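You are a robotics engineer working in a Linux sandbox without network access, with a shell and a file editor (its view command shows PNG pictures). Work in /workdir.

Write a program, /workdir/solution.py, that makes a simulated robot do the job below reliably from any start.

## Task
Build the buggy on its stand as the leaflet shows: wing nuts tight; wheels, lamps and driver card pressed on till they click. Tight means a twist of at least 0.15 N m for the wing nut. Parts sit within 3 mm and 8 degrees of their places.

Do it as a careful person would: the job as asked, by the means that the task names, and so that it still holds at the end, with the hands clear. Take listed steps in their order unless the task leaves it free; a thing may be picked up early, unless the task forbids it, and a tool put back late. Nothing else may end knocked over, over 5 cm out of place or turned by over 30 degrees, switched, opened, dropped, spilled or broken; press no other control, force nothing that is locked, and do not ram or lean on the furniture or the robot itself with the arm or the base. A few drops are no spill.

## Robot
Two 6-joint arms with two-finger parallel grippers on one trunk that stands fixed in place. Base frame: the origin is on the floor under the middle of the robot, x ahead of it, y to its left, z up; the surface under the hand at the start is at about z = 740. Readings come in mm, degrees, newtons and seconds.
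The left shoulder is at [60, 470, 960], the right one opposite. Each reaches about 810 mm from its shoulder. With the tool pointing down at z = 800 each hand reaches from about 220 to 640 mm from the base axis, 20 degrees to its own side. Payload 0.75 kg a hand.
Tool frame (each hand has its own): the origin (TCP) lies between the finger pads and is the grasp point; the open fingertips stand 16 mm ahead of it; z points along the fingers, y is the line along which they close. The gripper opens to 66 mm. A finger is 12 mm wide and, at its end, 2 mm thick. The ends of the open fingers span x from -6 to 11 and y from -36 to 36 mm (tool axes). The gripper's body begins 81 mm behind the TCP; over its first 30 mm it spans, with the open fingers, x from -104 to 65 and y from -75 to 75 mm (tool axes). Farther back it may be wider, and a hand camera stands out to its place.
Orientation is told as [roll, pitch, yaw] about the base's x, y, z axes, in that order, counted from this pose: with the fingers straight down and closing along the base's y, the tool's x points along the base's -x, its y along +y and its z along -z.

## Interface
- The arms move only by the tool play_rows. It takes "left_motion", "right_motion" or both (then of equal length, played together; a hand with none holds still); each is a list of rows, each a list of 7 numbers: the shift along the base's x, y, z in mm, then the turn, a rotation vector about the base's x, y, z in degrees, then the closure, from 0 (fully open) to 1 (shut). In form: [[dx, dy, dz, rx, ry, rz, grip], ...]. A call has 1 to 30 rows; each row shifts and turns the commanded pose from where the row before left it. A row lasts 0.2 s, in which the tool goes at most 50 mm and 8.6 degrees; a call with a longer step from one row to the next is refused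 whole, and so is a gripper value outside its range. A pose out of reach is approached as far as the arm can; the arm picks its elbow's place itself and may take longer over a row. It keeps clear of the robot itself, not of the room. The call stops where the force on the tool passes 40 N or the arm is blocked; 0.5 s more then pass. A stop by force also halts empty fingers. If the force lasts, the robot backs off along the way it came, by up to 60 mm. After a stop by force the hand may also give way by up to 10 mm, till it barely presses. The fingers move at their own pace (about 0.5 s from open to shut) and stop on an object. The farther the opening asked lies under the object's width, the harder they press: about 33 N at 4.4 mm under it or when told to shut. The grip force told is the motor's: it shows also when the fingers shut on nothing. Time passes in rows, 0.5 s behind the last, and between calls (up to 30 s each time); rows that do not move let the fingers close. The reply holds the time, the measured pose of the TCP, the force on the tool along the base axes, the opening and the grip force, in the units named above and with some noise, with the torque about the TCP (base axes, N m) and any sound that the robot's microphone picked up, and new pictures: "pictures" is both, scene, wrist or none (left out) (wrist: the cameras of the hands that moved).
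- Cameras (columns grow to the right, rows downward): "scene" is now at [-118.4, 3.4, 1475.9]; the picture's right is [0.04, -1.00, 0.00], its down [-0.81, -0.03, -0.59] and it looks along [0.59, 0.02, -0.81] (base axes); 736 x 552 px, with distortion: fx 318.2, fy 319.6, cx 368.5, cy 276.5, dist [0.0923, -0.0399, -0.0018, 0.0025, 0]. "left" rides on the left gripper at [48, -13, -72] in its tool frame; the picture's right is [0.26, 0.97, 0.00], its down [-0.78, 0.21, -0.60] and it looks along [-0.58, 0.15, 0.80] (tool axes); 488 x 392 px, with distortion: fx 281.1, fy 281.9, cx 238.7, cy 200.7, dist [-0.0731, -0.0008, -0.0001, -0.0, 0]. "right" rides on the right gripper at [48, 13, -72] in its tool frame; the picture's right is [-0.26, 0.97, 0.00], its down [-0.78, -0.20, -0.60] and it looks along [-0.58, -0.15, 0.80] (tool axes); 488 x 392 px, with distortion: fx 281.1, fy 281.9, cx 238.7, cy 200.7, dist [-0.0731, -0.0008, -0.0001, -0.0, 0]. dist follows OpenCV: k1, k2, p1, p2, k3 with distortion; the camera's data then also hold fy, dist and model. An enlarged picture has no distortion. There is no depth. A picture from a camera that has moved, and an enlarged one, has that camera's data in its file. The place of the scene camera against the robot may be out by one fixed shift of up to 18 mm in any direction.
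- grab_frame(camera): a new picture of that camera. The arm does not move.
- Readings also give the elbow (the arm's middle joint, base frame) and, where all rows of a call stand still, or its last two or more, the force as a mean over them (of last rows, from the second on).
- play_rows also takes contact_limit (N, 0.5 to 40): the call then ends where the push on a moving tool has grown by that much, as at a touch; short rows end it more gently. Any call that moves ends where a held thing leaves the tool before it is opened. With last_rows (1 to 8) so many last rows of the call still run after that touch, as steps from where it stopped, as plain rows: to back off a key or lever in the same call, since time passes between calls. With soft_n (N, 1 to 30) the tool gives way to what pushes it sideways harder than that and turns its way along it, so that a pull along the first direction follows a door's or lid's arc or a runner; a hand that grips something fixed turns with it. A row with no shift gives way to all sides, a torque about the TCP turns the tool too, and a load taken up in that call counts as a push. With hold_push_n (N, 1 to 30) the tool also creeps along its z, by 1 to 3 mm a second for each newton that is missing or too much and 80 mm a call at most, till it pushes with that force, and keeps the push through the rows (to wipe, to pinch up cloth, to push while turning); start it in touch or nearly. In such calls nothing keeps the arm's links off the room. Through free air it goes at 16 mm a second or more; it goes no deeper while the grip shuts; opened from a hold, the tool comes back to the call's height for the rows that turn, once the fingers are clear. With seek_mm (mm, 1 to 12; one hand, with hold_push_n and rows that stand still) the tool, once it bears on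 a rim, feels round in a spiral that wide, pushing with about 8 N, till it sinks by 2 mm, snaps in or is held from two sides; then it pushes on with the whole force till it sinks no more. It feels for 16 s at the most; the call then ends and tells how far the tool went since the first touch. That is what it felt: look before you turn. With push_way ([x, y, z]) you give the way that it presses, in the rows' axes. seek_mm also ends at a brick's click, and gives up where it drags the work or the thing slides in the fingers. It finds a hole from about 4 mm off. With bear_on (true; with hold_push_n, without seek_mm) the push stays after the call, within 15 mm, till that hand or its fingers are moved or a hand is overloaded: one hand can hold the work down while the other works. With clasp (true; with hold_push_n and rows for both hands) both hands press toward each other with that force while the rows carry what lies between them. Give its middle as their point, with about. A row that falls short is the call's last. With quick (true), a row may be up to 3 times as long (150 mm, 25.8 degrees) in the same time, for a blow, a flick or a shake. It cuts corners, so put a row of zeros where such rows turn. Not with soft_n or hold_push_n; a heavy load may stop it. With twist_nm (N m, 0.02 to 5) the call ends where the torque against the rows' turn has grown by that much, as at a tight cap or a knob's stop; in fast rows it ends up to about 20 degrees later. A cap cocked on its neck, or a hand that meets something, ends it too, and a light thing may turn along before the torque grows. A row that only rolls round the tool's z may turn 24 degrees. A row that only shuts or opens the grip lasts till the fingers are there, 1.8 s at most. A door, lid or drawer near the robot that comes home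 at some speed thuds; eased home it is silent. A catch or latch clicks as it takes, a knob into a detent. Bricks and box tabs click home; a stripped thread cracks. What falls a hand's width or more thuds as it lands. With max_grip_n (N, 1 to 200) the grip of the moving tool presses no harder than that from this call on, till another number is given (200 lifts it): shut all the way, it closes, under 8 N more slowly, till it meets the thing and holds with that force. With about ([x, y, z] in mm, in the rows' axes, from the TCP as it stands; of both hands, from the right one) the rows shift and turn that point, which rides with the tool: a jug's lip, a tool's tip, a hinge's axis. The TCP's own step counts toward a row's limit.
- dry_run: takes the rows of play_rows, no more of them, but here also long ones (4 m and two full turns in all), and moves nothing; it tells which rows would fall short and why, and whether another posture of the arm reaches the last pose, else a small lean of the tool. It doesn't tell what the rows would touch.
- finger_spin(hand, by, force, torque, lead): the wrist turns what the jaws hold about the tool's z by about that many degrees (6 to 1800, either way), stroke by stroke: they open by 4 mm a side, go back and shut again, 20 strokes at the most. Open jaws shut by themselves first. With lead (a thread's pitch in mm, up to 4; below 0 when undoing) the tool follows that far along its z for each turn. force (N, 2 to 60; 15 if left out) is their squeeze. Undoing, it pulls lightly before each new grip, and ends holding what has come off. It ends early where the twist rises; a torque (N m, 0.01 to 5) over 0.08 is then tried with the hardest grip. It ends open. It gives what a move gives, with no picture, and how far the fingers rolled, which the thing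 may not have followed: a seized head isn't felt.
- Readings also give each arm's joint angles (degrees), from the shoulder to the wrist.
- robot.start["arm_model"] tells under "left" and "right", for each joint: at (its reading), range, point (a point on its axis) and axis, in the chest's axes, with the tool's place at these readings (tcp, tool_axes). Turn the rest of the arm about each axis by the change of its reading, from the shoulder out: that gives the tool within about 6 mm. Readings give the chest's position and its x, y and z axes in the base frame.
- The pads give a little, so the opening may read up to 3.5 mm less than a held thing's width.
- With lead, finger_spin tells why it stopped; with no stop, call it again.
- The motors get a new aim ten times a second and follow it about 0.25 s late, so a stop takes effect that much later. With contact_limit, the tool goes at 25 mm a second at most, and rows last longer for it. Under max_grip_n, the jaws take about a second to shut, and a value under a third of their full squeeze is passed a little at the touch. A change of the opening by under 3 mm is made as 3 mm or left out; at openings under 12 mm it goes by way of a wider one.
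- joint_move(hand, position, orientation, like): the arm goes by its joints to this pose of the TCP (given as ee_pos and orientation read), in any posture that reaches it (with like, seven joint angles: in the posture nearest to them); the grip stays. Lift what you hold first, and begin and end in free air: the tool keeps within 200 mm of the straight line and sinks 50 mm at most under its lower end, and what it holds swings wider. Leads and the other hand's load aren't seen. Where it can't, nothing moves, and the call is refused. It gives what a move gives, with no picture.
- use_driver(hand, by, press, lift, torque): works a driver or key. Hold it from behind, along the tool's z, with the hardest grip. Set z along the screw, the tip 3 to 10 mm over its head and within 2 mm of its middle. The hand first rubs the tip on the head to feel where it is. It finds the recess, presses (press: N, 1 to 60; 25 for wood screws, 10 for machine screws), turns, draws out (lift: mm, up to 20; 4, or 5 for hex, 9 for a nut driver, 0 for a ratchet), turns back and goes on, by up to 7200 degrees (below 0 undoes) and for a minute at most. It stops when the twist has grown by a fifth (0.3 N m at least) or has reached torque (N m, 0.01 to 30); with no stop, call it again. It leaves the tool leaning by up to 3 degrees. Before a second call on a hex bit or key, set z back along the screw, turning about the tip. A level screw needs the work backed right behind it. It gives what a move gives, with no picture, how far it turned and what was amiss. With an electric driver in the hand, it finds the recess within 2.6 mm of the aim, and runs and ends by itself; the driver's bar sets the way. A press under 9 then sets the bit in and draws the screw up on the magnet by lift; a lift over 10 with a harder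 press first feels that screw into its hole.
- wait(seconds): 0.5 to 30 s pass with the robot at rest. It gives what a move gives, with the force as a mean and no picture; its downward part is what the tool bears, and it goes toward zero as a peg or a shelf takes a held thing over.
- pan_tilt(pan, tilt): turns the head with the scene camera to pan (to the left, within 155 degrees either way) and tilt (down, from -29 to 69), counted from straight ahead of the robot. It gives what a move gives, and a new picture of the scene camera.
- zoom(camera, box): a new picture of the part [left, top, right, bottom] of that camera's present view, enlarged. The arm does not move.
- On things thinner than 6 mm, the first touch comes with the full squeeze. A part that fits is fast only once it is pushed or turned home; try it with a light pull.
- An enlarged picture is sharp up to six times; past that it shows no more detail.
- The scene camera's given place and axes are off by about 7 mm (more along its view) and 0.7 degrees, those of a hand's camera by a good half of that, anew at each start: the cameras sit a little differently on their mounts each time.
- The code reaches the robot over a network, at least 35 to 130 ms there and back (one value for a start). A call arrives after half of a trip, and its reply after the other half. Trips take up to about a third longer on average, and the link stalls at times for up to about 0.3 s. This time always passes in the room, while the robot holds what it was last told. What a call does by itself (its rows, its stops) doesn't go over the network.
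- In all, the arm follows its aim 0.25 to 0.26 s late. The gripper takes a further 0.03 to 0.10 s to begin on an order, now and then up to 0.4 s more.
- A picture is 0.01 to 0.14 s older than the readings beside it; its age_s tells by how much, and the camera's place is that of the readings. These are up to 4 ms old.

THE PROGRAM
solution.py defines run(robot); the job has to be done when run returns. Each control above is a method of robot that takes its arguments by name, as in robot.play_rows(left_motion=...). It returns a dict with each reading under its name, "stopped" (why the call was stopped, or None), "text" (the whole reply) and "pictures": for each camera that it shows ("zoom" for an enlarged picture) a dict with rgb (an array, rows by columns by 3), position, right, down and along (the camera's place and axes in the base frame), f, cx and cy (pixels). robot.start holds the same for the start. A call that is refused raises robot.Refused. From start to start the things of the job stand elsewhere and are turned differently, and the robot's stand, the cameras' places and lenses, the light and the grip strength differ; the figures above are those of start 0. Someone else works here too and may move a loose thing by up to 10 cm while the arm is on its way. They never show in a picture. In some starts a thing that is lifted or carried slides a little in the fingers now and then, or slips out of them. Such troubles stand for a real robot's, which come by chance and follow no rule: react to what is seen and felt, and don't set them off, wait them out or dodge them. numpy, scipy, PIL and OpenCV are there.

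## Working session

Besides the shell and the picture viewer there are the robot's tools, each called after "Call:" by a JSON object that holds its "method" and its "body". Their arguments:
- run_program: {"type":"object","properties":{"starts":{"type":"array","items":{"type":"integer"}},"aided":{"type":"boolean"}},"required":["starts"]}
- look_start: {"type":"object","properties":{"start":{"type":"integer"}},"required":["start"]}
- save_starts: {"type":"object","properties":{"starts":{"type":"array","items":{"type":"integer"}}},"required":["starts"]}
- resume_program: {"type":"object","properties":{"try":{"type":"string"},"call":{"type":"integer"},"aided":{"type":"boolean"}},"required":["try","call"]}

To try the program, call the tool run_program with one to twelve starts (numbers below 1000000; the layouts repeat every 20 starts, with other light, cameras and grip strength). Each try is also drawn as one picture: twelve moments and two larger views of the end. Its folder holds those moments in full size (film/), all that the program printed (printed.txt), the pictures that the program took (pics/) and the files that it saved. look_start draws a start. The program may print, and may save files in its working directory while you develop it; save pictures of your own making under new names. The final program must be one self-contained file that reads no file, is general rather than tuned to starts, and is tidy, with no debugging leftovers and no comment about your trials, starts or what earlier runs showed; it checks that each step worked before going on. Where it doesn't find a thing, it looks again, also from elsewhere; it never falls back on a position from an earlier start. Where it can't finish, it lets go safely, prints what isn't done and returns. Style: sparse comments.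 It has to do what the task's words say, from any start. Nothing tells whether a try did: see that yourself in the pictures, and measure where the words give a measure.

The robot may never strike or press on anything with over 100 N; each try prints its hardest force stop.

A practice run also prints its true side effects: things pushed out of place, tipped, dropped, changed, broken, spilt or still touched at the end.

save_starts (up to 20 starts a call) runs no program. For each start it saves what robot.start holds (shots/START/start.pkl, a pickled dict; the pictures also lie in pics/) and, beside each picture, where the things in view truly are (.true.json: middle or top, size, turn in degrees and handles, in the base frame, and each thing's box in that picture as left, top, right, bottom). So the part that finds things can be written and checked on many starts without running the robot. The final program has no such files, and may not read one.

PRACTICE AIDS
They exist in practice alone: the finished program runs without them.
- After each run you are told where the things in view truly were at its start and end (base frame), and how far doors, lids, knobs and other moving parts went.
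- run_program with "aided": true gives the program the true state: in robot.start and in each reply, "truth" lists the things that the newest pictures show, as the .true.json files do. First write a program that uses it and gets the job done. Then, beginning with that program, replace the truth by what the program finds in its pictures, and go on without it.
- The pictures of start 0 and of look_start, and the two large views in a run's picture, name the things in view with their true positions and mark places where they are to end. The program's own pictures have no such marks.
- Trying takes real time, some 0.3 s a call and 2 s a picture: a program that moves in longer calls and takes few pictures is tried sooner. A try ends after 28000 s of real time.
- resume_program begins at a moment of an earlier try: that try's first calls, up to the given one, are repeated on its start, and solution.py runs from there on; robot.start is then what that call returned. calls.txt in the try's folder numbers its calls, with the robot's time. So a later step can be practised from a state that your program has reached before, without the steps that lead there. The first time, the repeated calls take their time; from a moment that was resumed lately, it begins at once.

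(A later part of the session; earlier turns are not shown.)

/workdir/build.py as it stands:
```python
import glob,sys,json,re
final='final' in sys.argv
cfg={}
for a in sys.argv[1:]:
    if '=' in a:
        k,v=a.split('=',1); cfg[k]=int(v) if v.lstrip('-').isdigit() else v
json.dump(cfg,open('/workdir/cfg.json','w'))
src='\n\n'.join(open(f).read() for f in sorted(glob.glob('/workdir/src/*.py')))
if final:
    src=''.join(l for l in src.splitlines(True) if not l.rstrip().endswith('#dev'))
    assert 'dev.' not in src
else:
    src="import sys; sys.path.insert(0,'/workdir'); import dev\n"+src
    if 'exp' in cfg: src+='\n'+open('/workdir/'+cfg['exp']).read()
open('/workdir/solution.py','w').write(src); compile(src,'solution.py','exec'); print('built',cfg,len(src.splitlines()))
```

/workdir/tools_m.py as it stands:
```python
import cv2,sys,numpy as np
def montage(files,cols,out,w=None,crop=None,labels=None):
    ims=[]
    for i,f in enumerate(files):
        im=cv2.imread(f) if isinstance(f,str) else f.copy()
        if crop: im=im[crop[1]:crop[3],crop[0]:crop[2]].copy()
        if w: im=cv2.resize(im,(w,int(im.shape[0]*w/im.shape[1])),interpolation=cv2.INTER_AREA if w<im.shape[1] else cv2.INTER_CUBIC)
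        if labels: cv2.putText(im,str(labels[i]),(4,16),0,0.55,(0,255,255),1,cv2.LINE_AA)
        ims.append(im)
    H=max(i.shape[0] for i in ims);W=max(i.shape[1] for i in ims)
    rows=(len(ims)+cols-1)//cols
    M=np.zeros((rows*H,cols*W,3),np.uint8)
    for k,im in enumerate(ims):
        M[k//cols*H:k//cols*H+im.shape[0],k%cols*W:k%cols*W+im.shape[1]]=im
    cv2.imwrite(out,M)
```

```bash
cd /workdir && cat src/80_skills.py src/81_fit.py
```

```text
# ---------------------------------------------------------------- taking and leaving parts

def follow_part(cell, arm, view, part, shift, turn, search=0):
    """Refines the pose of a part that lies free, and looks for it as far round as `search`. Returns whether it is seen."""
    kind, around = part.kind, cell.things(part)

    def refine(T, shift, turn, handicap):
        prior = leeway(kind, settle(kind, T, around)[1], shift, turn)
        fit = track([view], [(kind.shape, T)], around + arm.body(), apply(T, kind.shape.centre), prior, 300)
        dev.note('part', kind.name, between(part.T, fit.M @ T), fit.quality, fit.points, handicap)  #dev
        return (fit.quality - handicap) * (fit.points > 20 and fit.quality > 0.4), fit.M @ T

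    fits = [refine(part.T, shift, turn, 0)]
    if search and fits[0][0] < 0.8:
        finder = Finder(view, around + arm.body(), part.centre, search)
        for T in finder.find(kind, 1):
            fits.append(refine(T, 1, 3, 0.03 if norm(T[:3, 3] - part.T[:3, 3]) < 25 and kind.turn(part.T, T) < 100 else 0.1))
    quality, T = max(fits, key=lambda f: f[0])
    dev.snap(view, [(kind.shape, T)], around + arm.body(), 'part')  #dev
    if quality:
        part.T = T
    return quality > 0


def inspect(cell, arms, part):
    """Looks for a part from a little way off."""
    (T, _), arm = min(((cell.vantage(arm, part.centre, 220), arm) for arm in arms), key=lambda v: v[0][1])
    if T is not None:
        arm.travel(T)
        if follow_part(cell, arm, arm.look(), part, 3, 8, 150):
            return
    cell.ghosts.append((part.kind, part.centre))
    raise Trouble(f'the {part.kind.name} is not where it was')


def regain(cell, arm, part):
    """Finds a part that should lie before the hand."""
    if not follow_part(cell, arm, arm.look(), part, 3, 8, 120):
        inspect(cell, [arm], part)


def follow_load(cell, arm, view, shift=1.0, turn=3.0):
    """Refines the pose of the part in the hand. Returns whether it is seen there."""
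    kind, tool, fits = arm.part.kind, arm.tool, []
    for grasp, scale in ((arm.grasp, 1), (arm.taken, 0.6), (arm.grasp, 4)):
        prior = spread(vec(1, 0.3 / scale, 1) * shift * scale, vec(0.3, 1, 0.3) * turn * scale, tool[:3, :3])
        fit = track([view], [(kind.shape, tool @ inv(grasp))], cell.things() + arm.body()[:2], apply(tool, TIP), prior, 300)
        grasp = grasp @ inv(tool) @ inv(fit.M) @ tool
        slid = norm(between(inv(arm.taken), inv(grasp), TIP) * (1, 1, 1, 0.3, 0.3, 0.3))
        dev.note('load', between(inv(arm.grasp), inv(grasp), TIP), fit.quality, fit.points, slid)  #dev
        if fit.quality > 0.4 and fit.points > 20:
            fits.append((fit.quality - min(0.1, 0.03 * slid), grasp))
            if fits[-1][0] > 0.57:
                break
    if fits:
        arm.grasp = max(fits, key=lambda f: f[0])[1]
    return bool(fits)


def follow_chassis(cell, arm, view):
    """The chassis has a little play on its stand. Returns its pose as this view shows it."""
    fitted = [p for p in cell.parts if p.seat]
    movers = [(CHASSIS, cell.chassis)] + [(p.kind.shape, p.T) for p in fitted if p.kind in (MOTOR, BAR)]
    around = [(shape, T) for shape, T in cell.things() if not any(T is U for _, U in movers)] + arm.body()
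    fit = track([view], movers, around, ON_STAND[:3, 3], spread((0.5, 0.5, 0.25), (0.15, 0.15, 0.7)), 600)
    dev.note('chassis', between(ON_STAND, fit.M @ cell.chassis), fit.quality, fit.points)  #dev
    if fit.quality < 0.3:
        return cell.chassis
    seen = fit.M @ cell.chassis
    play = vec(0.6, 0.6, 0, 0, 0, 1.8)
    kept = motion(np.clip(between(ON_STAND, seen), -play, play), ON_STAND[:3, 3]) @ ON_STAND
    for part in fitted:
        part.T = kept @ inv(cell.chassis) @ part.T
    cell.chassis = kept
    return seen


def goals_of(cell, seat):
    goal = shifted(cell.chassis @ seat.T, -seat.way * seat.drop)
    return [goal @ pose(R=R) for R in turns(Z, 15, 180 if seat.kind is NUT else 1)]


def make_plan(cell, part, seat, arm=None, near=None):
    """The first leg of a part's way to its seat or, with no seat, to a free spot on the mat."""
    def shun(arm, T, node):
        cost = sum(6 for a, U in cell.failures if a is arm and norm(between(T, U) * (1, 1, 1, 0.3, 0.3, 0.3)) < 8)
        return cost + (0 if near is None or node else min(1.5, norm(between(near, T)) / 15))

    arms, things = [arm, cell.other(arm)] if arm else cell.arms, cell.obstacles(part)
    ends = (goals_of(cell, seat), seat.way, seat.travel - seat.drop) if seat else (free_spots(part.kind, things),)
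    for spare in (1.0, HELD):
        leg = Planner(part.kind, arms, things, arm and (arm.grasp, arm.width), shun, spare).plan(part.T, *ends)
        if leg:
            return leg
    return None


def pick(cell, part, seat, leg):
    """Takes a part in the way that suits its seat. Returns the leg that it has begun."""
    for _ in range(5):
        if leg is None:
            break
        arm, take, grasp = leg.arm, leg.take, inv(part.T) @ leg.take.T
        dev.note('leg', part.kind.name, arm.name, leg.cost, leg.last, 'lean', angle(take.T[:3, 2], -Z), 'open', take.opening, take.back)  #dev
        arm.closure = 1 - take.opening / WIDE
        over = shifted(take.T, take.back * 28 + Z * 8)
        if norm(between(arm.tool, over)) > 12:
            arm.travel(over)
        regain(cell, arm, part)
        there, T = norm(between(arm.tool, over)) < 40, part.T @ grasp
        if norm(between(take.T, T)) < 8 and not there:
            # The part is there, but hidden from a hand that comes this way.
            cell.failures.append((arm, take.T))
        elif norm(between(take.T, T)) < 8:
            for spare in (1.0, HELD):
                leg.take = stance(arm, T, leg.width, [(part.kind.shape, part.T)], cell.obstacles(part), spare=spare)
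                if leg.take and leg.take.cost < take.cost + 1.5:
                    pinch(cell, arm, part, leg)
                    return leg
        leg = make_plan(cell, part, seat, near=take.T)
        if leg and leg.arm is arm and norm(between(take.T, leg.take.T)) < 14 and there:
            pinch(cell, arm, part, leg)
            return leg
    raise Trouble(f'there is no way to take the {part.kind.name}')


def pinch(cell, arm, part, leg):
    take, grasp = leg.take, inv(part.T) @ leg.take.T
    arm.closure = 1 - take.opening / WIDE
    arm.glide(shifted(take.T, take.back * 22), shifted(take.T, take.back * 9))
    if not follow_part(cell, arm, arm.look(), part, 1.2, 3):
        cell.failures.append((arm, take.T))
        raise Trouble(f'the {part.kind.name} is not where it was')
    T = part.T @ grasp
    arm.glide(shifted(T, take.back * 1.5), pace=4)
    placed = arm.settle(T, take.back) < 3.5
    dev.note('pinch off', between(T, arm.tool))  #dev
    off = apply(inv(T), apply(arm.tool, TIP)) - TIP
    if placed:
        arm.grip(0)
    dev.note('width', arm.opening, leg.width)  #dev
    if not leg.width - 4.5 < arm.opening < leg.width + 2.5:
        arm.grip(take.opening)
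        arm.glide(shifted(arm.tool, take.back * 30))
        cell.failures.append((arm, take.T))
        raise Trouble(f'the {part.kind.name} was not caught')
    arm.part, arm.width = part, leg.width
    arm.grasp = arm.taken = grasp @ pose(off * (1, 0, 1)) @ inv(leg.skew)
    arm.glide(shifted(arm.tool, Z * 30), pace=8)
    view = arm.look()
    follow_load(cell, arm, view, 1.5, 4)
    arm.taken = arm.grasp
    dev.snap(view, arm.body()[2:], cell.things() + arm.body()[:2], 'held')  #dev


def let_go(arm, stance):
    arm.part = None
    arm.grip(stance.opening)
    arm.glide(shifted(arm.tool, stance.back * 8), shifted(arm.tool, stance.back * 30), pace=8)


def set_down(cell, arm, to, stance):
    part = arm.part
    arm.travel(shifted(to, Z * 22) @ arm.grasp)
    follow_load(cell, arm, arm.look())
    arm.glide(shifted(to, Z * 6) @ arm.grasp, shifted(to, Z * -0.5) @ arm.grasp, pace=5)
    part.T = settle(part.kind, arm.load, cell.things(part))[0]
    let_go(arm, stance)
    regain(cell, arm, part)


def put_aside(cell, arm):
    """Lays the part in the hand on a free spot, or else back where it was taken."""
    part, things = arm.part, cell.obstacles(arm.part)
    leg = Planner(part.kind, [arm], things, (arm.grasp, arm.width)).plan(part.T, free_spots(part.kind, things))
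    if leg:
        return set_down(cell, arm, leg.to, leg.leave)
    return set_down(cell, arm, part.T, Stance(None, min(arm.width + 10, WIDE), Z, 0))
# ---------------------------------------------------------------- fitting parts

class Thumb:
    """A free hand's fingertips, to push along `way` on the handiest of some points."""
    POSTURES = np.array([about_z(yaw) @ about_y(-lean) @ DOWN @ about_z(roll) for lean in (0, 12, 25, 38, 50, 62)
                         for yaw in range(0, 360 if lean else 1, 15) for roll in range(0, 360, 30)])

    def __init__(self, cell, arms, points, way, opening=0.0, clear=4.0):
        self.way, self.opening, R = way, opening, self.POSTURES
        corners = vec(*[(x, s * (opening / 2 + 1.5), 0) for x in (-5, 5) for s in BOTH])
        past = (way @ R @ corners.T).max(1)
        T, found = np.tile(np.eye(4), (len(R), 1, 1)), []
        for rank, point in enumerate(points):
            T[:, :3, :3], T[:, :3, 3] = R, point - R @ TIP - np.outer(past, way)
            for arm in arms:
                cost = strain(arm, T) + 1.5 * (1 - R[:, :, 2] @ way) + 0.3 * past + 0.1 * rank
                found += [(cost[i], arm, T[i].copy()) for i in np.argsort(cost)[:3000 // len(points)] if np.isfinite(cost[i])]
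        best, things, hand = (np.inf,), cell.obstacles(), hand_points(opening)
        for cost, arm, T in sorted(found, key=lambda f: f[0]):
            if cost > best[0]:
                break
            other, P = cell.other(arm), apply(shifted(T, -way * clear), hand)
            short = clear - clearance(P, things, HAND_SLACK, clear)
            busy = other.part or other.braced is not None
            if short < 3 and not (busy and clearance(P, other.body() + [(PALM, other.tool)], 0, 30) < 30):
                best = min(best, (cost + 0.35 * short ** 1.5, arm, T), key=lambda b: b[0])
        if len(best) == 1:
            raise Trouble('no fingertip gets to where it has to press')
        self.arm, self.T = best[1:]
        dev.note('thumb', self.arm.name, best[0], apply(self.T, TIP), 'lean', angle(self.T[:3, 2], -Z))  #dev

    def come(self):
        arm, way, T = self.arm, self.way, self.T
        arm.closure = 1 - self.opening / WIDE
        arm.travel(shifted(T, Z * 16 - way * 14))
        arm.look()
        arm.glide(shifted(T, -way * 14), shifted(T, -way * 7), pace=6)
        arm.look()
        arm.glide(shifted(T, -way * 3), pace=4)
        arm.settle(shifted(T, -way * 2), -way)
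        arm.creep(way * 3.5)
        dev.note('thumb off', between(T, arm.tool, apply(T, TIP)))  #dev

    def push(self, force):
        return self.arm.push(force, apply(self.T, TIP))

    def leave(self):
        self.arm.relax()
        self.arm.glide(shifted(self.T, -self.way * 12), shifted(self.T, Z * 18 - self.way * 16), pace=8)


def press(cell, arm, way, at, room, most):
    """Pushes ever harder till something clicks or the hand has gone on by `room`."""
    clicks, start, helper, aim = cell.clicks, apply(arm.tool, TIP), None, way
    arm.push(way * 3, at)
    if abs(way[2]) < 0.5:
        # The board lies loose, so the other hand has to hold it against a level push.
        other, aim = cell.other(arm), way - Z / 8
        edge = TABLE_TOP.lo[0] + cell.table[0, 3]
        spots = [vec(max(at[0] + x, edge), y * other.side, 0) for x in (0, -25, 25, -50, -75) for y in (215, 180, 250, 290)]
        helper = Thumb(cell, [other], spots, -Z, clear=9)
        helper.come()
    for force in range(6, most + 1, 3):
        stopped = helper and helper.push(-Z * 22 - way * min(force - 6, 16) / 2)
        stopped = stopped or cell.clicks > clicks or arm.push(aim * force, at)
        dev.note('push', force, 'gone', apply(arm.tool, TIP) - start, 'F', arm.force, *([helper.arm.force, apply(helper.arm.tool, TIP) - apply(helper.T, TIP)] if helper else []))  #dev
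        if stopped or cell.clicks > clicks or (apply(arm.tool, TIP) - start) @ way > room:
            break
    arm.relax()
    if helper:
        helper.leave()


def nearest_goal(kind, goal, T):
    """The pose nearest to T in which a part is at its goal."""
    best = max(goal @ kind.twins, key=lambda U: np.trace(U[:3, :3].T @ T[:3, :3]))
    if kind.axis is not None or kind is NUT:
        axis = best[:3, :3] @ (Z if kind is NUT else kind.axis)
        best = motion(np.r_[0, 0, 0, axis * (between(best, T)[3:] @ axis)], best[:3, 3]) @ best
    return best


class Fitting:
    """Brings the part in an arm's hand into its seat. Heights count from where it enters, against the seat's way."""

    def __init__(self, cell, arm, seat, leg):
        self.cell, self.arm, self.seat, self.way = cell, arm, seat, seat.way
        self.goal, self.leave, self.planned = shifted(leg.to, seat.way * seat.drop), leg.leave, arm.grasp
        self.end, self.unseen, self.entered = seat.drop - seat.travel, 0, False
        inward = self.goal[:3, :3].T @ self.way
        self.keys = seat.kind.keys + inward * (seat.kind.shape.points @ inward).max()

    def at(self, height, aside=0.0):
        return shifted(self.goal, aside - self.way * (self.seat.travel + height)) @ self.arm.grasp

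    @property
    def offsets(self):
        return apply(self.arm.load, self.keys) - apply(self.goal, self.keys) + self.way * self.seat.travel

    @property
    def height(self):
        return float(-self.offsets.mean(0) @ self.way)

    def state(self, tag):  #dev
        off = self.offsets  #dev
        dev.note('  ', tag, 'aside', (off - np.outer(off @ self.way, self.way)).mean(0), 'h', -off @ self.way, 'turn', between(self.goal, self.arm.load)[3:], 'F', self.arm.force)  #dev

    def measure(self):
        cell, arm, kind = self.cell, self.arm, self.seat.kind
        view = arm.look()
        self.unseen = 0 if follow_load(cell, arm, view) else self.unseen + 1
        chassis = follow_chassis(cell, arm, view)
        self.goal = nearest_goal(kind, chassis @ self.seat.T, arm.load)
        dev.snap(view, arm.body()[2:] + [(CHASSIS, chassis)], [t for t in cell.things() if t[0] is not CHASSIS] + arm.body()[:2], 'ins')  #dev
        self.state('seen')  #dev

    def check_grasp(self):
        """A part that has slid in the fingers may no longer reach its seat."""
        arm = self.arm
        if self.unseen > 2:
            raise Trouble(f'the {self.seat.name} is not seen in the fingers')
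        if norm(between(self.planned, arm.grasp, apply(arm.grasp, TIP)) * (1, 1, 1, 0.3, 0.3, 0.3)) > 3:
            T, self.planned = self.at(self.end), arm.grasp
            leave = stance(arm, T, arm.width, arm.body(T)[2:], self.cell.obstacles(), self.way, 3 - self.end, HELD)
            if leave is None:
                raise Trouble(f'the {self.seat.name} has slid in the fingers')
            self.leave = leave

    def come(self):
        self.arm.travel(shifted(self.at(8), Z * 14))
        self.measure()

    def enter(self, depth=1.2):
        """Tries lightly, again and again, till the part has gone in by `depth`."""
        arm, way = self.arm, self.way
        rng = np.random.default_rng(len(self.cell.failures))
        for attempt in range(20):
            self.check_grasp()
            slant = arm.slant(self.goal[:3, 3], way, BOTH[attempt // 6 % 2])
            aside = np.cross(way, rng.normal(size=3)) * min(0.9, 0.07 * attempt)
            lift = [shifted(arm.tool, -way * 5)] if self.height < 3 else []
            arm.glide(*lift, self.at(0, aside - slant * 8), self.at(0, aside - slant * 4.5), pace=5)
            self.state('glide')  #dev
            if attempt % 3 == 0:
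                self.measure()
            for _ in range(3):
                if self.height > 2.2:
                    arm.creep(arm.onward(aside - slant * max(1.4, self.height - 4) - self.offsets.mean(0), slant))
                    self.state('creep')  #dev
            step = arm.onward(aside - self.offsets.mean(0), slant)
            miss = self.offsets + step - aside
            if self.height > -depth and np.linalg.norm(np.cross(miss, way), axis=1).max() > self.seat.room + 0.6:
                continue
            arm.creep(step + way * (depth + 2))
            self.state('stroke')  #dev
            if self.height < -depth:
                self.measure()
                if self.height < -depth and self.lower():
                    dev.note('ENTERED', self.seat.name, attempt)  #dev
                    self.entered = True
                    return
        self.cell.failures.append((arm, self.at(self.end)))
        raise Trouble(f'the {self.seat.name} does not go in')

    def lower(self):
        """Slides the part on as far as it goes freely. If it jams, draws it out again."""
        for beyond in (1.5, 3, 4):
            self.arm.glide(self.at(self.end - beyond), pace=4)
            self.measure()
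            if self.height < self.end + (4 if self.seat.click else 1.5):
                return True
        self.arm.glide(self.at(3), pace=4)
        return False


def insert(cell, arm, seat, leg):
    part, fitting, clicks = arm.part, Fitting(cell, arm, seat, leg), cell.clicks
    fitting.come()
    try:
        fitting.enter()
        dev.checkpoint(cell, 'entered', fitting=fitting, arm=arm)  #dev
        if seat.click and cell.clicks == clicks:
            press(cell, arm, seat.way, arm.load[:3, 3], fitting.height - fitting.end + 4.5, dev.CFG.get('most', 27))
    except Trouble as trouble:
        # A part that has gone in, or has left the fingers here, is looked for in its seat.
        dev.note('trouble in insert', trouble)  #dev
        arm.relax()
        if arm.part and not fitting.entered:
            arm.glide(fitting.at(8), pace=4)
            raise
    part.T = nearest_goal(seat.kind, cell.chassis @ seat.T, arm.load)
    part.seat, seat.part, seat.fast = seat, part, seat.click and cell.clicks > clicks
    let_go(arm, fitting.leave)


def standing_out(cell, arm, seat, view):
    """By how much a part stands out of its seat; None if the view does not show it there."""
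    part, way, best = seat.part, seat.way, None
    goal = nearest_goal(seat.kind, follow_chassis(cell, arm, view) @ seat.T, part.T)
    for out in (0, 4, 8):
        T = shifted(goal, -way * out)
        fit = track([view], [(seat.kind.shape, T)], cell.things(part) + arm.body(), T[:3, 3], spread(0.8 + abs(way), 1.5), 300)
        if best is None or fit.quality > best[0].quality + 0.06:
            best = fit, fit.M @ T
        if fit.quality > 0.6:
            break
    fit, T = best
    off = apply(T, seat.kind.keys) - apply(goal, seat.kind.keys)
    dev.note('PLACED', seat.name, between(goal, T), 'out', -off @ way, fit.quality, fit.points)  #dev
    dev.snap(view, [(seat.kind.shape, T)], cell.things(part) + arm.body(), 'placed')  #dev
    if fit.quality > 0.4 and fit.points > 20 and np.linalg.norm(np.cross(off, way), axis=1).max() < 3:
        return float(-off.mean(0) @ way)
    return None


def examine(cell, arm, seat):
    """By how much a part stands out of its seat, seen from where the hand is and if need be from elsewhere."""
    seen = [standing_out(cell, arm, seat, arm.look())]
    for arm in (arm, cell.other(arm)):
        if seen[-1] is None or seen[-1] > 2 and len(seen) == 1 and seat.kind is not NUT:
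            T = cell.vantage(arm, seat.part.centre, 170)[0]
            if T is not None:
                arm.travel(T)
                seen.append(standing_out(cell, arm, seat, arm.look()))
    seen = [out for out in seen if out is not None]
    if not seen:
        seat.part.seat, seat.part, seat.fast = None, None, False
        raise Trouble(f'the {seat.name} is not in its seat')
    return min(seen)


def press_home(cell, seat, out):
    """Presses on a part that stands out of its seat or has not clicked. Returns the arm that did."""
    kind, way, part, clicks = seat.kind, seat.way, seat.part, cell.clicks
    goal, part.T = part.T, shifted(part.T, -way * max(out, 0))
    centre = apply(part.T, kind.keys.mean(0))
    spot = centre + way * (((apply(part.T, kind.shape.points) - centre) @ way).min() if kind is not MAST else 0)
    try:
        thumb = Thumb(cell, cell.arms, [spot + Z * -0.7 * (kind is LAMP)], way, 5.0 * (kind is LAMP))
        thumb.come()
    finally:
        part.T = goal
    press(cell, thumb.arm, way, spot, out + 8, 30 if seat.click else 9)
    thumb.leave()
    seat.fast = seat.fast or seat.click and cell.clicks > clicks
    return thumb.arm
```

```bash
cd /workdir && cat src/82_screw.py src/83_board.py src/90_main.py
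```

```text
# ---------------------------------------------------------------- wing nuts

class Spanner:
    """Turns a wing nut with the fingers as an open fork, which leans no more than the arm's reach demands."""
    GAP, OPEN, END, SLACK, SWING, TWIST, PITCH = 16.0, 35.0, 160.0, 40.0, 25.0, 0.32, 0.75

    def __init__(self, cell, seat):
        self.cell, self.seat, self.nut, self.idle = cell, seat, seat.part, [0.13, 0.13]
        for self.lean in range(55):
            for self.arm in cell.arms:
                towards = self.nut.T[:3, 3] - apply(inv(self.arm.board), vec(60, 470 * self.arm.side, 960))
                self.R = about_z(math.atan2(towards[1], towards[0]) / RAD) @ about_y(-self.lean) @ DOWN
                if inverse(self.arm.side, self.arm.board @ self.forked(90, 0, self.SWING))[1] < 594:
                    return
        raise Trouble(f'the {seat.name} is out of reach')

    @property
    def foot(self):
        return (self.cell.chassis @ self.seat.T)[:3, 3]

    @property
    def height(self):
        return self.nut.T[2, 3] - self.foot[2]

    @property
    def rolled(self):
        x = self.R.T @ self.arm.tool[:3, 0]
        return math.atan2(x[1], x[0]) / RAD

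    @property
    def twist(self):
        """The wrist's torque, with its friction."""
        return float(-self.arm.moment @ self.arm.read[:3, 2])

    def centred(self, roll):
        """The tool's pose with the wrist's axis through the nut."""
        R, up = self.R @ about_z(roll), max(6.5, 2 + 19 * math.sin(self.lean * RAD))
        return pose(self.foot + Z * (up + 4) - R[:, 2] * (TIP[2] - 4), R)

    def forked(self, roll, lift, swing):
        """The tool's pose with the middle of the fingertips on the stud."""
        R, up = about_z(-swing) @ self.R @ about_z(roll), max(4 + np.clip(self.height, 0, 6), 1.5 + 10.3 * math.sin(self.lean * RAD))
        return pose(self.foot + Z * (up + lift) - R @ TIP, R)

    def wings(self, swing=0.0):
        """The least roll at which the fork lies along the wings."""
        u = (about_z(-swing) @ self.R).T @ self.nut.T[:3, 0]
        return (math.atan2(u[1], u[0]) / RAD + self.END) % 180 - self.END

    def measure(self):
        cell, arm, nut = self.cell, self.arm, self.nut
        view, fits = arm.look(), []
        stud = (follow_chassis(cell, arm, view) @ self.seat.T)[:2, 3]
        for turn in (0, 30, -30, 60, -60, 90):
            T = pose((*stud, nut.T[2, 3]), about_z(turn + math.atan2(nut.T[1, 0], nut.T[0, 0]) / RAD))
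            fit = track([view], [(NUT.shape, T)], cell.things(nut) + arm.body(), T[:3, 3], spread((0.7, 0.7, 1.5), (1.5, 1.5, 12)), 300)
            fits.append((fit.quality, turn, fit.M @ T))
            if fit.quality > 0.62:
                break
        quality, turn, T = max(fits)
        dev.note('nut', (inv(cell.chassis) @ T)[:3, 3], 'turned', between(nut.T, T)[5], 'tilt', angle(T[:3, 2], Z), quality, len(fits))  #dev
        dev.snap(view, [(NUT.shape, T)], cell.things(nut) + arm.body(), 'nut')  #dev
        if quality < 0.45:
            raise Trouble(f'the {self.seat.name} is not seen on its stud')
        # The turns that it has made tell its height better than one picture does.
        nut.T = pose((*T[:2, 3], nut.T[2, 3] + np.clip(0.3 * (T[2, 3] - nut.T[2, 3]), -0.4, 0.25)), T[:3, :3])

    def turned(self, degrees):
        """Rolls the open fingers back for the next stroke, and looks at the nut."""
        degrees = max(0, degrees - self.SLACK)
        self.nut.T = self.nut.T @ pose(-Z * self.PITCH * degrees / 360, about_z(-degrees))
        self.arm.grip(self.OPEN)
        self.arm.roll(self.wings() - self.rolled)
        self.measure()

    def stroke(self):
        """Runs the nut down by the wrist alone, as far as that goes. Returns whether it has begun to bear."""
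        arm, start = self.arm, self.wings()
        if abs(start - self.rolled) > 12:
            arm.roll(start - self.rolled)
        T = self.centred(self.rolled)
        over = (arm.tool - T)[2, 3]
        if over > 5:
            arm.glide(shifted(T, Z * min(over, 14)), shifted(T, Z * 2), pace=6)
        if arm.settle(T, Z, 1.4) > 4:
            raise Trouble(f'the fingers do not get round the {self.seat.name}')
        dev.note('centred', between(T, arm.tool))  #dev
        arm.grip(self.GAP)
        stopped = arm.roll(self.END - self.rolled, 22 if self.height > 1.8 else 10, twist_nm=0.1)
        dev.note('rolled', start, self.rolled, 'off', between(self.centred(self.rolled), arm.tool)[:3], 'w', arm.opening, 'twist', self.twist)  #dev
        if not stopped and self.height > 1.8:
            self.idle.append(self.twist)
        self.turned(self.rolled - start)
        return bool(stopped)

    def clinch(self):
        """Swings the hand about the stud, bearing down so that the chassis keeps on its stand. Returns the twist."""
        arm, start = self.arm, self.wings(-self.SWING)
        roll = start + self.SLACK - 15
        arm.rise(self.foot[2] + 24)
        arm.closure = 1 - self.GAP / WIDE
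        arm.roll(roll - self.rolled)
        arm.glide(self.forked(roll, 16, -self.SWING), self.forked(roll, 8, -self.SWING), pace=6)
        if arm.settle(self.forked(roll, 6, -self.SWING), Z) > 3:
            return 0
        arm.creep(-Z * 4.5)
        for swing in np.linspace(-self.SWING, self.SWING, 7)[1:]:
            stopped = arm.glide(self.forked(roll, (-swing - self.SWING) / 12, swing), free=False)
            twist = self.twist - max(0.12, np.median(self.idle))
            dev.note('swing', swing, 'twist', twist, 'idle', np.median(self.idle), 'off', between(self.forked(roll, 0, swing), arm.tool), 'F', arm.force, 'w', arm.opening)  #dev
            if twist > self.TWIST or stopped:
                break
        arm.grip(self.GAP + 5)
        arm.follow([arm.joints(self.forked(roll - 7 * k, h, swing)) for k, h in enumerate((0, 1, 5, 11, 17), 1)], free=False)
        self.turned(roll - start + swing + self.SWING)
        return twist

    def tighten(self):
        arm, bearing = self.arm, False
        arm.closure = 1 - self.OPEN / WIDE
        arm.travel(shifted(self.centred(self.wings()), Z * 20))
        self.measure()
        for _ in range(30):
            twist = self.clinch() if bearing else 0
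            if twist > self.TWIST and self.height < 3:
                dev.note('TIGHT', twist, self.height)  #dev
                return
            bearing = 0.12 < twist <= self.TWIST or self.stroke()
        raise Trouble(f'the {self.seat.name} does not come tight')
# ---------------------------------------------------------------- the board

def handhold(cell, shift):
    """The arm and the stance with which to pinch the post in front of the stand, and carry it by that shift."""
    things, found = cell.obstacles(), []
    for arm in cell.arms:
        for lean in range(22, 62, 4):
            for roll in (0, 180):
                R = about_y(-lean) @ DOWN @ about_z(roll)
                T = pose(vec(-86.2 - 5 * math.cos(lean * RAD), 0, 9) - R @ TIP, R)
                hold, end, hand = stance(arm, T, 40, [], things, spare=HELD), shifted(T, shift), hand_points(56)
                if hold and all(clearance(apply(U, hand), things[-1:], 0, 20) > 12 for U in (end, shifted(T, -X * 20))):
                    hold.back = unit(Z * 0.7 - X)
                    cost = hold.cost + float(strain(arm, T, HELD) + strain(arm, end, HELD)) + ((lean - 40) / 15) ** 2
                    found += [(cost, arm, hold)] * bool(np.isfinite(cost))
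    if not found:
        raise Trouble('there is no way to take hold of the stand')
    return min(found, key=lambda f: f[0])[1:]


def slide(cell, shift):
    """Slides the board over the table."""
    arm, hold = handhold(cell, shift)
    dev.note('slide', shift, arm.name, hold.room, 'lean', angle(hold.T[:3, 2], -Z), hold.opening, hold.back)  #dev
    arm.closure = 1 - hold.opening / WIDE
    arm.travel(shifted(hold.T, hold.back * 28 + Z * 8))
    arm.look()
    arm.glide(shifted(hold.T, hold.back * 22), shifted(hold.T, hold.back * 9))
    arm.look()
    arm.glide(shifted(hold.T, hold.back * 1.5), pace=4)
    if arm.settle(hold.T, hold.back) < 4:
        arm.grip(0)
    start = arm.tool
    dev.note('hold off', between(hold.T, start), 'w', arm.opening)  #dev
    if 35 < arm.opening < 43:
        arm.glide(shifted(start, shift * 0.03), shifted(start, shift), pace=4, free=False)
        for _ in range(4):
            short = (shift - (arm.tool - start)[:3, 3]) * (1, 1, 0)
            dev.note('slid', between(start, arm.tool), 'w', arm.opening, 'F', arm.force)  #dev
            if norm(short) < 7 or not 35 < arm.opening < 43 or arm.creep(*np.outer(np.arange(1, 7) / 6, short), free=False):
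                break
        arm.send([forward(arm.side, arm.q + arm.play.lead(arm.q))[0]], free=False)
    held, gone = 35 < arm.opening < 43, (arm.tool - start)[:3, 3] * (1, 1, 0)
    let_go(arm, hold)
    cell.slid(gone * held)
    if not held:
        raise Trouble('the stand was not held')


def wanted_shift(cell):
    """How the board has to slide for both arms to work at the rear of the chassis."""
    x, y = apply(cell.arms[0].board @ ON_STAND, (55, 0, 0))[:2]
    aside = np.clip(np.clip(y, -110, 110) - y, -22 + cell.table[1, 3], 22 + cell.table[1, 3])
    off = min(abs(y + aside), 130)
    easy = 60 + min(math.sqrt(712 ** 2 - (470 + off) ** 2), math.sqrt(625 ** 2 - (470 - off) ** 2))
    return vec(np.clip(max(easy, 472) - x, cell.table[0, 3] - 140, 0), aside, 0)


def in_the_way(part):
    """Whether the board would push a part along, or might shed it, as it is drawn near."""
    x, y = part.centre[:2]
    points = apply(part.T, part.kind.shape.points)
    beside = abs(y) > MAT[1] and abs(points[:, 1]).min() < MAT[1] + 10 and x < 100
    ahead = x < 14 - MAT[0] or x < 0 and points[:, 2].min() < -2
    return not part.seat and (beside or ahead and abs(points[:, 1]).min() < MAT[1] + 10)


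def draw_near(cell):
    """Draws the board toward the robot where the chassis is out of easy reach."""
    for _ in range(3):
        shift = wanted_shift(cell)
        if norm(shift) < 32:
            return
        for part in filter(in_the_way, cell.parts):
            leg = make_plan(cell, part, None)
            if leg or part.centre[0] < -MAT[0]:
                put_aside(cell, pick(cell, part, None, leg).arm)
        slide(cell, shift)
        cell.survey()
        for arm in cell.arms:
            cell.orient(arm)
        cell.sweep()


def put_back(cell):
    """Slides the board back to near where it lay."""
    for _ in range(3):
        shift = cell.table[:3, 3]
        if norm(shift) < 32:
            return
        slide(cell, shift - unit(shift) * 8)
        cell.overview()
# ---------------------------------------------------------------- the job

def choose(cell, seat):
    """The part to fetch for a seat, and the first leg of its way."""
    if not cell.loose(seat.kind):
        cell.sweep()
    goal = (cell.chassis @ seat.T)[:3, 3]
    for closely in (False, True):
        for part in sorted(cell.loose(seat.kind), key=lambda p: norm(p.centre - goal)):
            if closely:
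                inspect(cell, cell.arms, part)
            leg = make_plan(cell, part, seat)
            if leg:
                return part, leg
    raise Trouble(f'no {seat.kind.name} is to be had')


def mount(cell, seat):
    """Brings a part into a seat. Returns the arm that did."""
    part, leg = choose(cell, seat)
    for _ in range(5):
        begun = pick(cell, part, seat, leg)
        arm, leg = begun.arm, make_plan(cell, part, seat, begun.arm)
        if leg and leg.last:
            insert(cell, arm, seat, leg)
            return arm
        if begun.last or not leg:
            cell.failures.append((arm, begun.leave.T))
        if leg:
            set_down(cell, arm, leg.to, leg.leave)
        else:
            put_aside(cell, arm)
        leg = make_plan(cell, part, seat)
    raise Trouble(f'the {part.kind.name} cannot be held as its seat demands')


def fasten(cell, arm, seat):
    """Sees that the part in a seat is all the way home, and clicked or tight."""
    for _ in range(3):
        out = examine(cell, arm, seat)
        if seat.kind is NUT:
            seat.part.T = shifted(nearest_goal(NUT, cell.chassis @ seat.T, seat.part.T), Z * out)
            return Spanner(cell, seat).tighten()
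        if seat.fast if seat.click else out < 2:
            return
        arm = press_home(cell, seat, out)
    raise Trouble(f'the {seat.name} does not go home')


def clear_hands(cell):
    for arm in cell.arms:
        arm.rise()
    for arm in cell.arms:
        if arm.part:
            put_aside(cell, arm)


def persist(cell, step, tries):
    """Does a step; after any trouble clears the hands, looks at the board anew and tries again."""
    for attempt in range(tries):
        try:
            if attempt:
                clear_hands(cell)
                cell.survey()
            step()
            return True
        except (Trouble, ValueError) as trouble:
            print('trouble:', trouble)
            dev.note('TROUBLE', trouble)  #dev
    return False


def begin(cell):
    if not cell.parts:
        cell.survey()
    for arm in cell.arms[::-1]:
        cell.orient(arm)
    cell.sweep()
    dev.checkpoint(cell, 'start')  #dev


def fill(cell, seat):
    arm = cell.arms[0] if seat.part else mount(cell, seat)
    dev.checkpoint(cell, 'in ' + seat.name)  #dev
    fasten(cell, arm, seat)


def withdraw(cell):
    clear_hands(cell)
    put_back(cell)
    for arm in cell.arms:
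        arm.park()


def run(robot):
    if dev.run(robot, globals()): return  #dev
    cell = Cell(robot)
    todo = list(cell.seats)
    if persist(cell, lambda: begin(cell), 3):
        persist(cell, lambda: draw_near(cell), 5)
        while todo and persist(cell, lambda: fill(cell, todo[0]), 8):
            todo.pop(0)
    if cell.bearings:
        persist(cell, lambda: withdraw(cell), 3)
    print('not done: ' + ', '.join(seat.name for seat in todo) if todo else 'the buggy is built')
```

```bash
cd /workdir && cat t17.py t19.py t23.py && cat lib.py | head -80
```

```text
from lib import *
import time,sys,json
ORDER=[(MOTOR,4),(WHEEL,4),(BAR,2),(CARD,1),(LAMP,2),(MAST,1),(BATTERY,1),(BUMPER,1),(NUT,2)]
def scene(s):
    d=glob.glob(f'runs/00[45]_start{s}/pics')[0]
    TB=mat_pose(View(loadpic(d+'/002_scene.png')))
    v=mosaic([loadpic(d+f'/00{k}_zoom.png') for k in(3,4,5)]); T0=v.T.copy(); v.T=inv(TB)@v.T
    known=[(BOARD,np.eye(4)),(CHASSIS,ON_STAND),(TABLE_TOP,np.eye(4))]
    for pr in(spread(6,(.8,.8,.6)),spread(2,.3)):
        f=track([v],known,[],vec(0,0,0),pr,900); v.T=inv(f.M)@v.T
    return v,known,T0@inv(v.T),f.quality
if __name__=='__main__':
  ims=[];out=pickle.load(open('tmp/found.pkl','rb')) if os.path.exists('tmp/found.pkl') else {}
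  for s in map(int,sys.argv[1:]):
    t=time.time(); v,known,TB,q=scene(s); t1=time.time(); F=Finder(v,known,vec(0,0,0),750); t2=time.time(); parts=[]
    for k,n in ORDER:
        f=F.find(k,n)
        if 0<len(f)<n: f+=F.find(k,n-len(f))
        parts+=[(k,T) for T in f]
    print(s,TB[:3,3].round(),rotvec(TB[:3,:3]).round(1),round(q,2),len(parts),'t %.1f %.1f %.1f'%(t1-t,t2-t1,time.time()-t2),' '.join('%s%d'%(n[:2] if n!='wing nut' else 'nu',100*x) for n,x in F.last))
    out=pickle.load(open('tmp/found.pkl','rb')); out[s]=(TB,[(k.name,T) for k,T in parts]); pickle.dump(out,open('tmp/found.pkl','wb'))
    uv=v.project(np.array([[x,y,z] for x,z in((-220,0),(200,60)) for y in(-450,450)]))[0]; a=np.maximum(uv.min(0),0).astype(int); b=uv.max(0).astype(int)
    ims.append(overlay(v,[(k.shape,T) for k,T in parts],known,count=900)[a[1]:b[1],a[0]:b[0]])
    if len(sys.argv)==2: ims.append(cv2.resize(np.dstack([np.uint8(np.clip(F.usual*128,0,255))]*3),(v.w,v.h))[a[1]:b[1],a[0]:b[0]])
  montage(ims,1 if len(ims)<4 else 2,'tmp/a.png',w=1500 if len(ims)<4 else 980)
# compare found parts with the truth
from lib import *
import json
out=pickle.load(open('tmp/found.pkl','rb')); K={k.name:k for k in(MOTOR,WHEEL,BAR,CARD,LAMP,MAST,BATTERY,BUMPER,NUT)}
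CXY=[(470,50),(470,50),(470,150),(520,50),(470,0),(470,100),(570,100),(470,100),(520,0),(470,0),(470,0),(470,50),(420,50),(520,0),(520,0),(470,0),(470,100),(420,50),(520,100),(470,50)]
if __name__=='__main__':
  for s,(TB,parts) in sorted(out.items()):
    th=json.load(open(f'shots/{s}/pics/000_scene.true.json'))['things']; o=vec(CXY[s][0]-5,CXY[s][1],749); bad=[]
    for t in th:
        c=vec(*t['centre'])-o; cand=[(norm(apply(T,K[n].shape.centre)-c),n,T) for n,T in parts if n.split()[-1] in t['name']]
        if not cand: 
            if 'chassis' not in t['name']: bad.append(t['name']+' missing')
            continue
        e,n,T=min(cand,key=lambda x:x[0])
        if e>3.5: bad.append('%s %.0f'%(n,e))
    for n,T in parts:
        if n=='wheel' and T[1,1]*np.sign(T[1,3])<.99: bad.append('wheel dir %.2f'%(T[1,1]*np.sign(T[1,3])))
        if n=='motor' and T[1,1]*np.sign(T[1,3])<.99: bad.append('motor dir')
    print(s,len(parts),bad)
from lib import *
from t19 import CXY,K
import sys,time
class FA:
    def __init__(s,name,side,B): s.name,s.side,s.board=name,side,B
out=pickle.load(open('tmp/found.pkl','rb'))
for a in sys.argv[1:]:
    s,*sl=map(int,a.split(':')); sl=vec(*(sl+[0,0])[:2],0)
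    B=pose(vec(CXY[s][0]-5,CXY[s][1],749)-sl); arms=[FA('left',1,B),FA('right',-1,B)]
    base=[(BOARD,np.eye(4))]
    parts=[[K[n],settle(K[n],T,base)[0] if n in('bumper','lamp') else T] for n,T in out[s][1]]; done=[]; line=[]; t0=time.time()
    for p in parts:
        if p[0] is WHEEL and p[1][1,1]*p[1][1,3]<0: p[1]=pose(p[1][:3,3],about_z(180)@p[1][:3,:3])
        if (abs(apply(p[1],p[0].shape.centre)[:2])>MAT).any(): p[1]=settle(p[0],shifted(p[1],sl),base)[0]
    for seat in make_seats():
        c=[p for p in parts if p[0] is seat.kind]; goal=ON_STAND@seat.T
        if not c: done.append((seat.kind.shape,goal)); line.append('?'); continue
        p=min(c,key=lambda p:norm(p[1][:3,3]-goal[:3,3])); parts=[x for x in parts if x is not p]
        things=[(BOARD,np.eye(4)),(CHASSIS,ON_STAND),(TABLE_TOP,pose(sl)),(ROOM,pose(sl)),(TRUNK,inv(B))]+done+[(k.shape,T) for k,T in parts]
        goals=[shifted(goal,Z*seat.drop)@pose(R=R) for R in turns(Z,15,180 if seat.kind is NUT else 1)]
        t=time.time()
        for spare in(1,HELD):
            leg=Planner(seat.kind,arms,things,spare=spare).plan(p[1],goals,seat.way,seat.travel-seat.drop)
            if leg: break
        nm=''.join(w[0] for w in seat.name.split()[:-1])+seat.name.split()[-1][:3]
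        if leg is None: line.append(nm+':NONE')
        else:
            info,places,G=leg.info; e=info[-1][2]; T=places[int(e[0])]@G[int(e[2])%len(G)]; sk=int(info[0][2][4])
            if leg.cost>3 or spare<1: line.append('%s:%s%.0f/%.0f°'%(nm,''.join(i[0] for i in info[::2]),leg.cost,angle(T[:3,2],-Z))+('[%.0fs]'%(time.time()-t) if time.time()-t>5 else '')+('!'*(spare<1))+(str(Planner.SKEWS[sk]) if sk else ''))
        done.append((seat.kind.shape,goal))
    print(a,B[:2,3].astype(int),'%.0fs'%(time.time()-t0),' '.join(line),flush=True)
import glob,os,sys
sys.path.insert(0,'/workdir')
import dev
for _f in sorted(glob.glob('/workdir/src/*.py')):
    exec(compile(open(_f).read(),_f,'exec'))
import pickle
from tools_m import montage
np.set_printoptions(precision=2,suppress=True,linewidth=170)
def overlay(v,movers,others=(),scale=1,count=1500):
    im=cv2.resize(v.rgb[...,::-1],None,fx=scale,fy=scale,interpolation=cv2.INTER_CUBIC)
    e=Edges(v,list(movers),list(others),4,count)
    if e.n:
        met=(e.score*np.exp(-.5*(e.offset/1.5)**2)).max(1)
        for p,m in zip(e.uv,met):
            cv2.circle(im,tuple(int(round(((x+.5)*scale-.5)*16)) for x in p),12,(0,255,0) if m>.4 else (0,0,255),-1,cv2.LINE_AA,4)
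    return im
def render(v,things):
    uv=np.stack(np.meshgrid(np.arange(v.w),np.arange(v.h)),-1).reshape(-1,2).astype(float)
    return cast(things,v.T[:3,3],v.rays(uv))[1].reshape(v.h,v.w,3).astype(np.uint8)[...,::-1].copy()
def ortho(v,x0,x1,y0,y1,z,s):
    xs=np.arange(x1,x0,-1/s);ys=np.arange(y1,y0,-1/s)
    P=np.stack(np.broadcast_arrays(xs[:,None],ys[None,:],z),-1).astype(float)
    uv=v.project(P)[0].astype(np.float32)
    return cv2.remap(v.rgb[...,::-1],uv[...,0],uv[...,1],cv2.INTER_CUBIC)
def lastrun(s=None):
    return sorted(glob.glob('/workdir/runs/*_start%s'%('*' if s is None else s)))[-1]
def loadpic(f):
    import json
    d=json.load(open(f[:-4]+'.json')); d['rgb']=cv2.imread(f)[...,::-1].copy(); return d

def loadsnap(f):
    d=pickle.load(open(f,'rb'))
    v=View(dict(rgb=cv2.imdecode(d['png'],1)[...,::-1],f=d['f'],cx=d['c'][0],cy=d['c'][1]),d['T'])
    return v,[(eval(n),T) for n,T in d['movers']],[(eval(n),T) for n,T in d['others']]
def moves(run):
    out=[]
    with open(glob.glob('/workdir/runs/'+run+'*')[0]+'/moves.pkl','rb') as f:
        while True:
            try: m=pickle.load(f)
            except EOFError: return out
            m['qa']=inverse(m['side'],m['aims'])[0]; J=forward(m['side'],m['after'])[1]
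            m['tau']=-(J[:3].T@m['F']/RAD/1000+J[3:].T@m['M']); m['gap']=m['qa'][-1]-m['after']; out.append(m)
def scatter(series,w=460,h=300,title=''):
    im=np.full((h,w,3),255,np.uint8); from plot import COL
    xs=np.concatenate([s[0] for s in series]);ys=np.concatenate([s[1] for s in series])
    x0,x1,y0,y1=*np.percentile(xs,(.3,99.7)),*np.percentile(ys,(.3,99.7))
    def ticks(a,b):
        st=10**np.floor(np.log10((b-a)/2+1e-9)); st*=5 if (b-a)/st>14 else 2 if (b-a)/st>7 else 1
        return np.arange(np.ceil(a/st)*st,b,st)
    fx=lambda x:35+(x-x0)/(x1-x0+1e-9)*(w-45); fy=lambda y:h-18-(y-y0)/(y1-y0+1e-9)*(h-28)
    for y in ticks(y0,y1): cv2.line(im,(30,int(fy(y))),(w,int(fy(y))),(225,225,225)); cv2.putText(im,'%g'%round(y,3),(0,int(fy(y))+3),0,.33,(0,0,0))
    for x in ticks(x0,x1): cv2.line(im,(int(fx(x)),0),(int(fx(x)),h-14),(225,225,225)); cv2.putText(im,'%g'%round(x,3),(int(fx(x))-8,h-3),0,.33,(0,0,0))
    for k,(x,y) in enumerate(series):
        for a,b in zip(x,y): cv2.circle(im,(int(fx(a)*16),int(fy(b)*16)),24,COL[k%6],-1,cv2.LINE_AA,4)
    cv2.putText(im,title,(40,14),0,.5,(0,0,0)); return im
def ck(path):
    return dev.load('/workdir/runs/'+path,None,globals())[0]
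```

```bash
cd /workdir && python build.py bad=2 cap=5000 && time ./r t17.py 7 11 6 2>&1 | tail -30
```

```text
built {'bad': 2, 'cap': 5000} 2469
7 [466. 103. 737.] [0.3 0.7 0.2] 0.69 18 t 0.5 1.9 18.2 mo82 mo81 mo79 mo77 _58 wh76 wh75 wh75 wh72 _65 cl74 cl74 _73 _45 dr84 _45 _43 la69 la65 _42 fl79 _58 ba63 _46 _42 bu60 _60 _52 _45 nu84 nu83 _56 _55 _51
11 [458.  64. 756.] [0.  0.6 0.4] 0.7 18 t 0.5 0.5 12.7 mo81 mo80 mo79 mo78 wh76 wh73 wh71 wh63 _59 cl75 cl74 dr82 _82 la79 la62 fl77 _59 _46 ba66 bu62 _54 _46 nu82 nu81 _54 _51 _49
6 [554.  90. 735.] [ 0.2  0.8 -0.3] 0.69 18 t 0.4 1.8 18.8 mo85 mo83 mo78 mo73 _61 wh79 wh74 wh73 wh72 cl77 cl76 _76 _44 dr82 _46 _45 _43 la83 la77 _43 fl79 _61 _44 ba58 _47 bu67 _67 nu83 nu82 _80 _65 _50
real	0m56.366s
user	0m53.524s
sys	0m2.816s
```

```bash
cd /workdir && ./r t19.py; (timeout 280 ./r t23.py 9:74 14:124 11 7:59 > tmp/p1.txt 2>&1 & timeout 280 ./r t23.py 6:140 18:109 0 12 > tmp/p2.txt 2>&1; wait; cat tmp/p1.txt tmp/p2.txt)
```

```text
0 18 []
1 17 []
2 18 []
3 18 ['bumper 5']
4 18 []
5 18 ['wheel dir -1.00']
6 18 []
7 18 []
8 18 []
9 17 []
10 18 ['flag mast 4']
11 18 ['flag mast 4']
12 18 []
13 18 []
14 18 []
15 18 []
16 18 ['flag mast 4', 'wing nut 15']
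17 18 []
18 17 ['bumper 8', 'block battery missing', 'wheel dir -1.00']
19 18 []
9:74 [391   0] 47s rwnut:ll10/60° fwnut:l5/60° llam:rr16/52°[36s]! ? dcar:r14/52°
14:124 [391   0] 116s rwnut:ll9/60° fwnut:ll10/60° llam:NONE rlam:rl16/52°[33s]! dcar:r11/60°[27s]!
11 [465  50] 22s rrmot:r5/38° rwnut:l7/60° fwnut:lr9/60° bum:l9/34°(-8, 0) llam:rl12/52° rlam:rl16/52°[5s] dcar:r14/52° bat:r5/38° fmas:r3/53°
7:59 [406 100] 19s rrmot:rl6/15° frmot:r4/23° rwnut:l5/60° fwnut:l5/60° bum:l9/34° llam:rl11/52° rlam:rl15/45°[6s] dcar:rl15/52°[5s] fmas:r3/60°
6:140 [425 100] 20s rrmot:rl6/15° frmot:r5/23° rwnut:l4/60° fwnut:l4/60° bum:l10/22°(-16, 0) llam:rl11/52° rlam:r8/52° dcar:rl15/52°[6s] bat:r4/45° fmas:r4/53°
18:109 [406 100] 45s rrmot:rl6/22° frmot:r4/23° rwnut:ll16/60°(-16, 0) fwnut:ll18/60°(-16, 0) llam:ll12/52°[9s] rlam:rl15/45°[12s] dcar:rl16/52°[11s](8, 0) ? fmas:r3/60°
0 [465  50] 15s rrmot:rl7/38° rwnut:l4/60° fwnut:l4/60° llam:rl12/52°[6s] rlam:r7/52° dcar:r10/52°(-8, 0) bat:r3/45° fmas:r3/53°
12 [415  50] 13s rwnut:l5/60° fwnut:ll10/60° llam:rl17/52°[6s] rlam:r6/38° dcar:r7/52°
```

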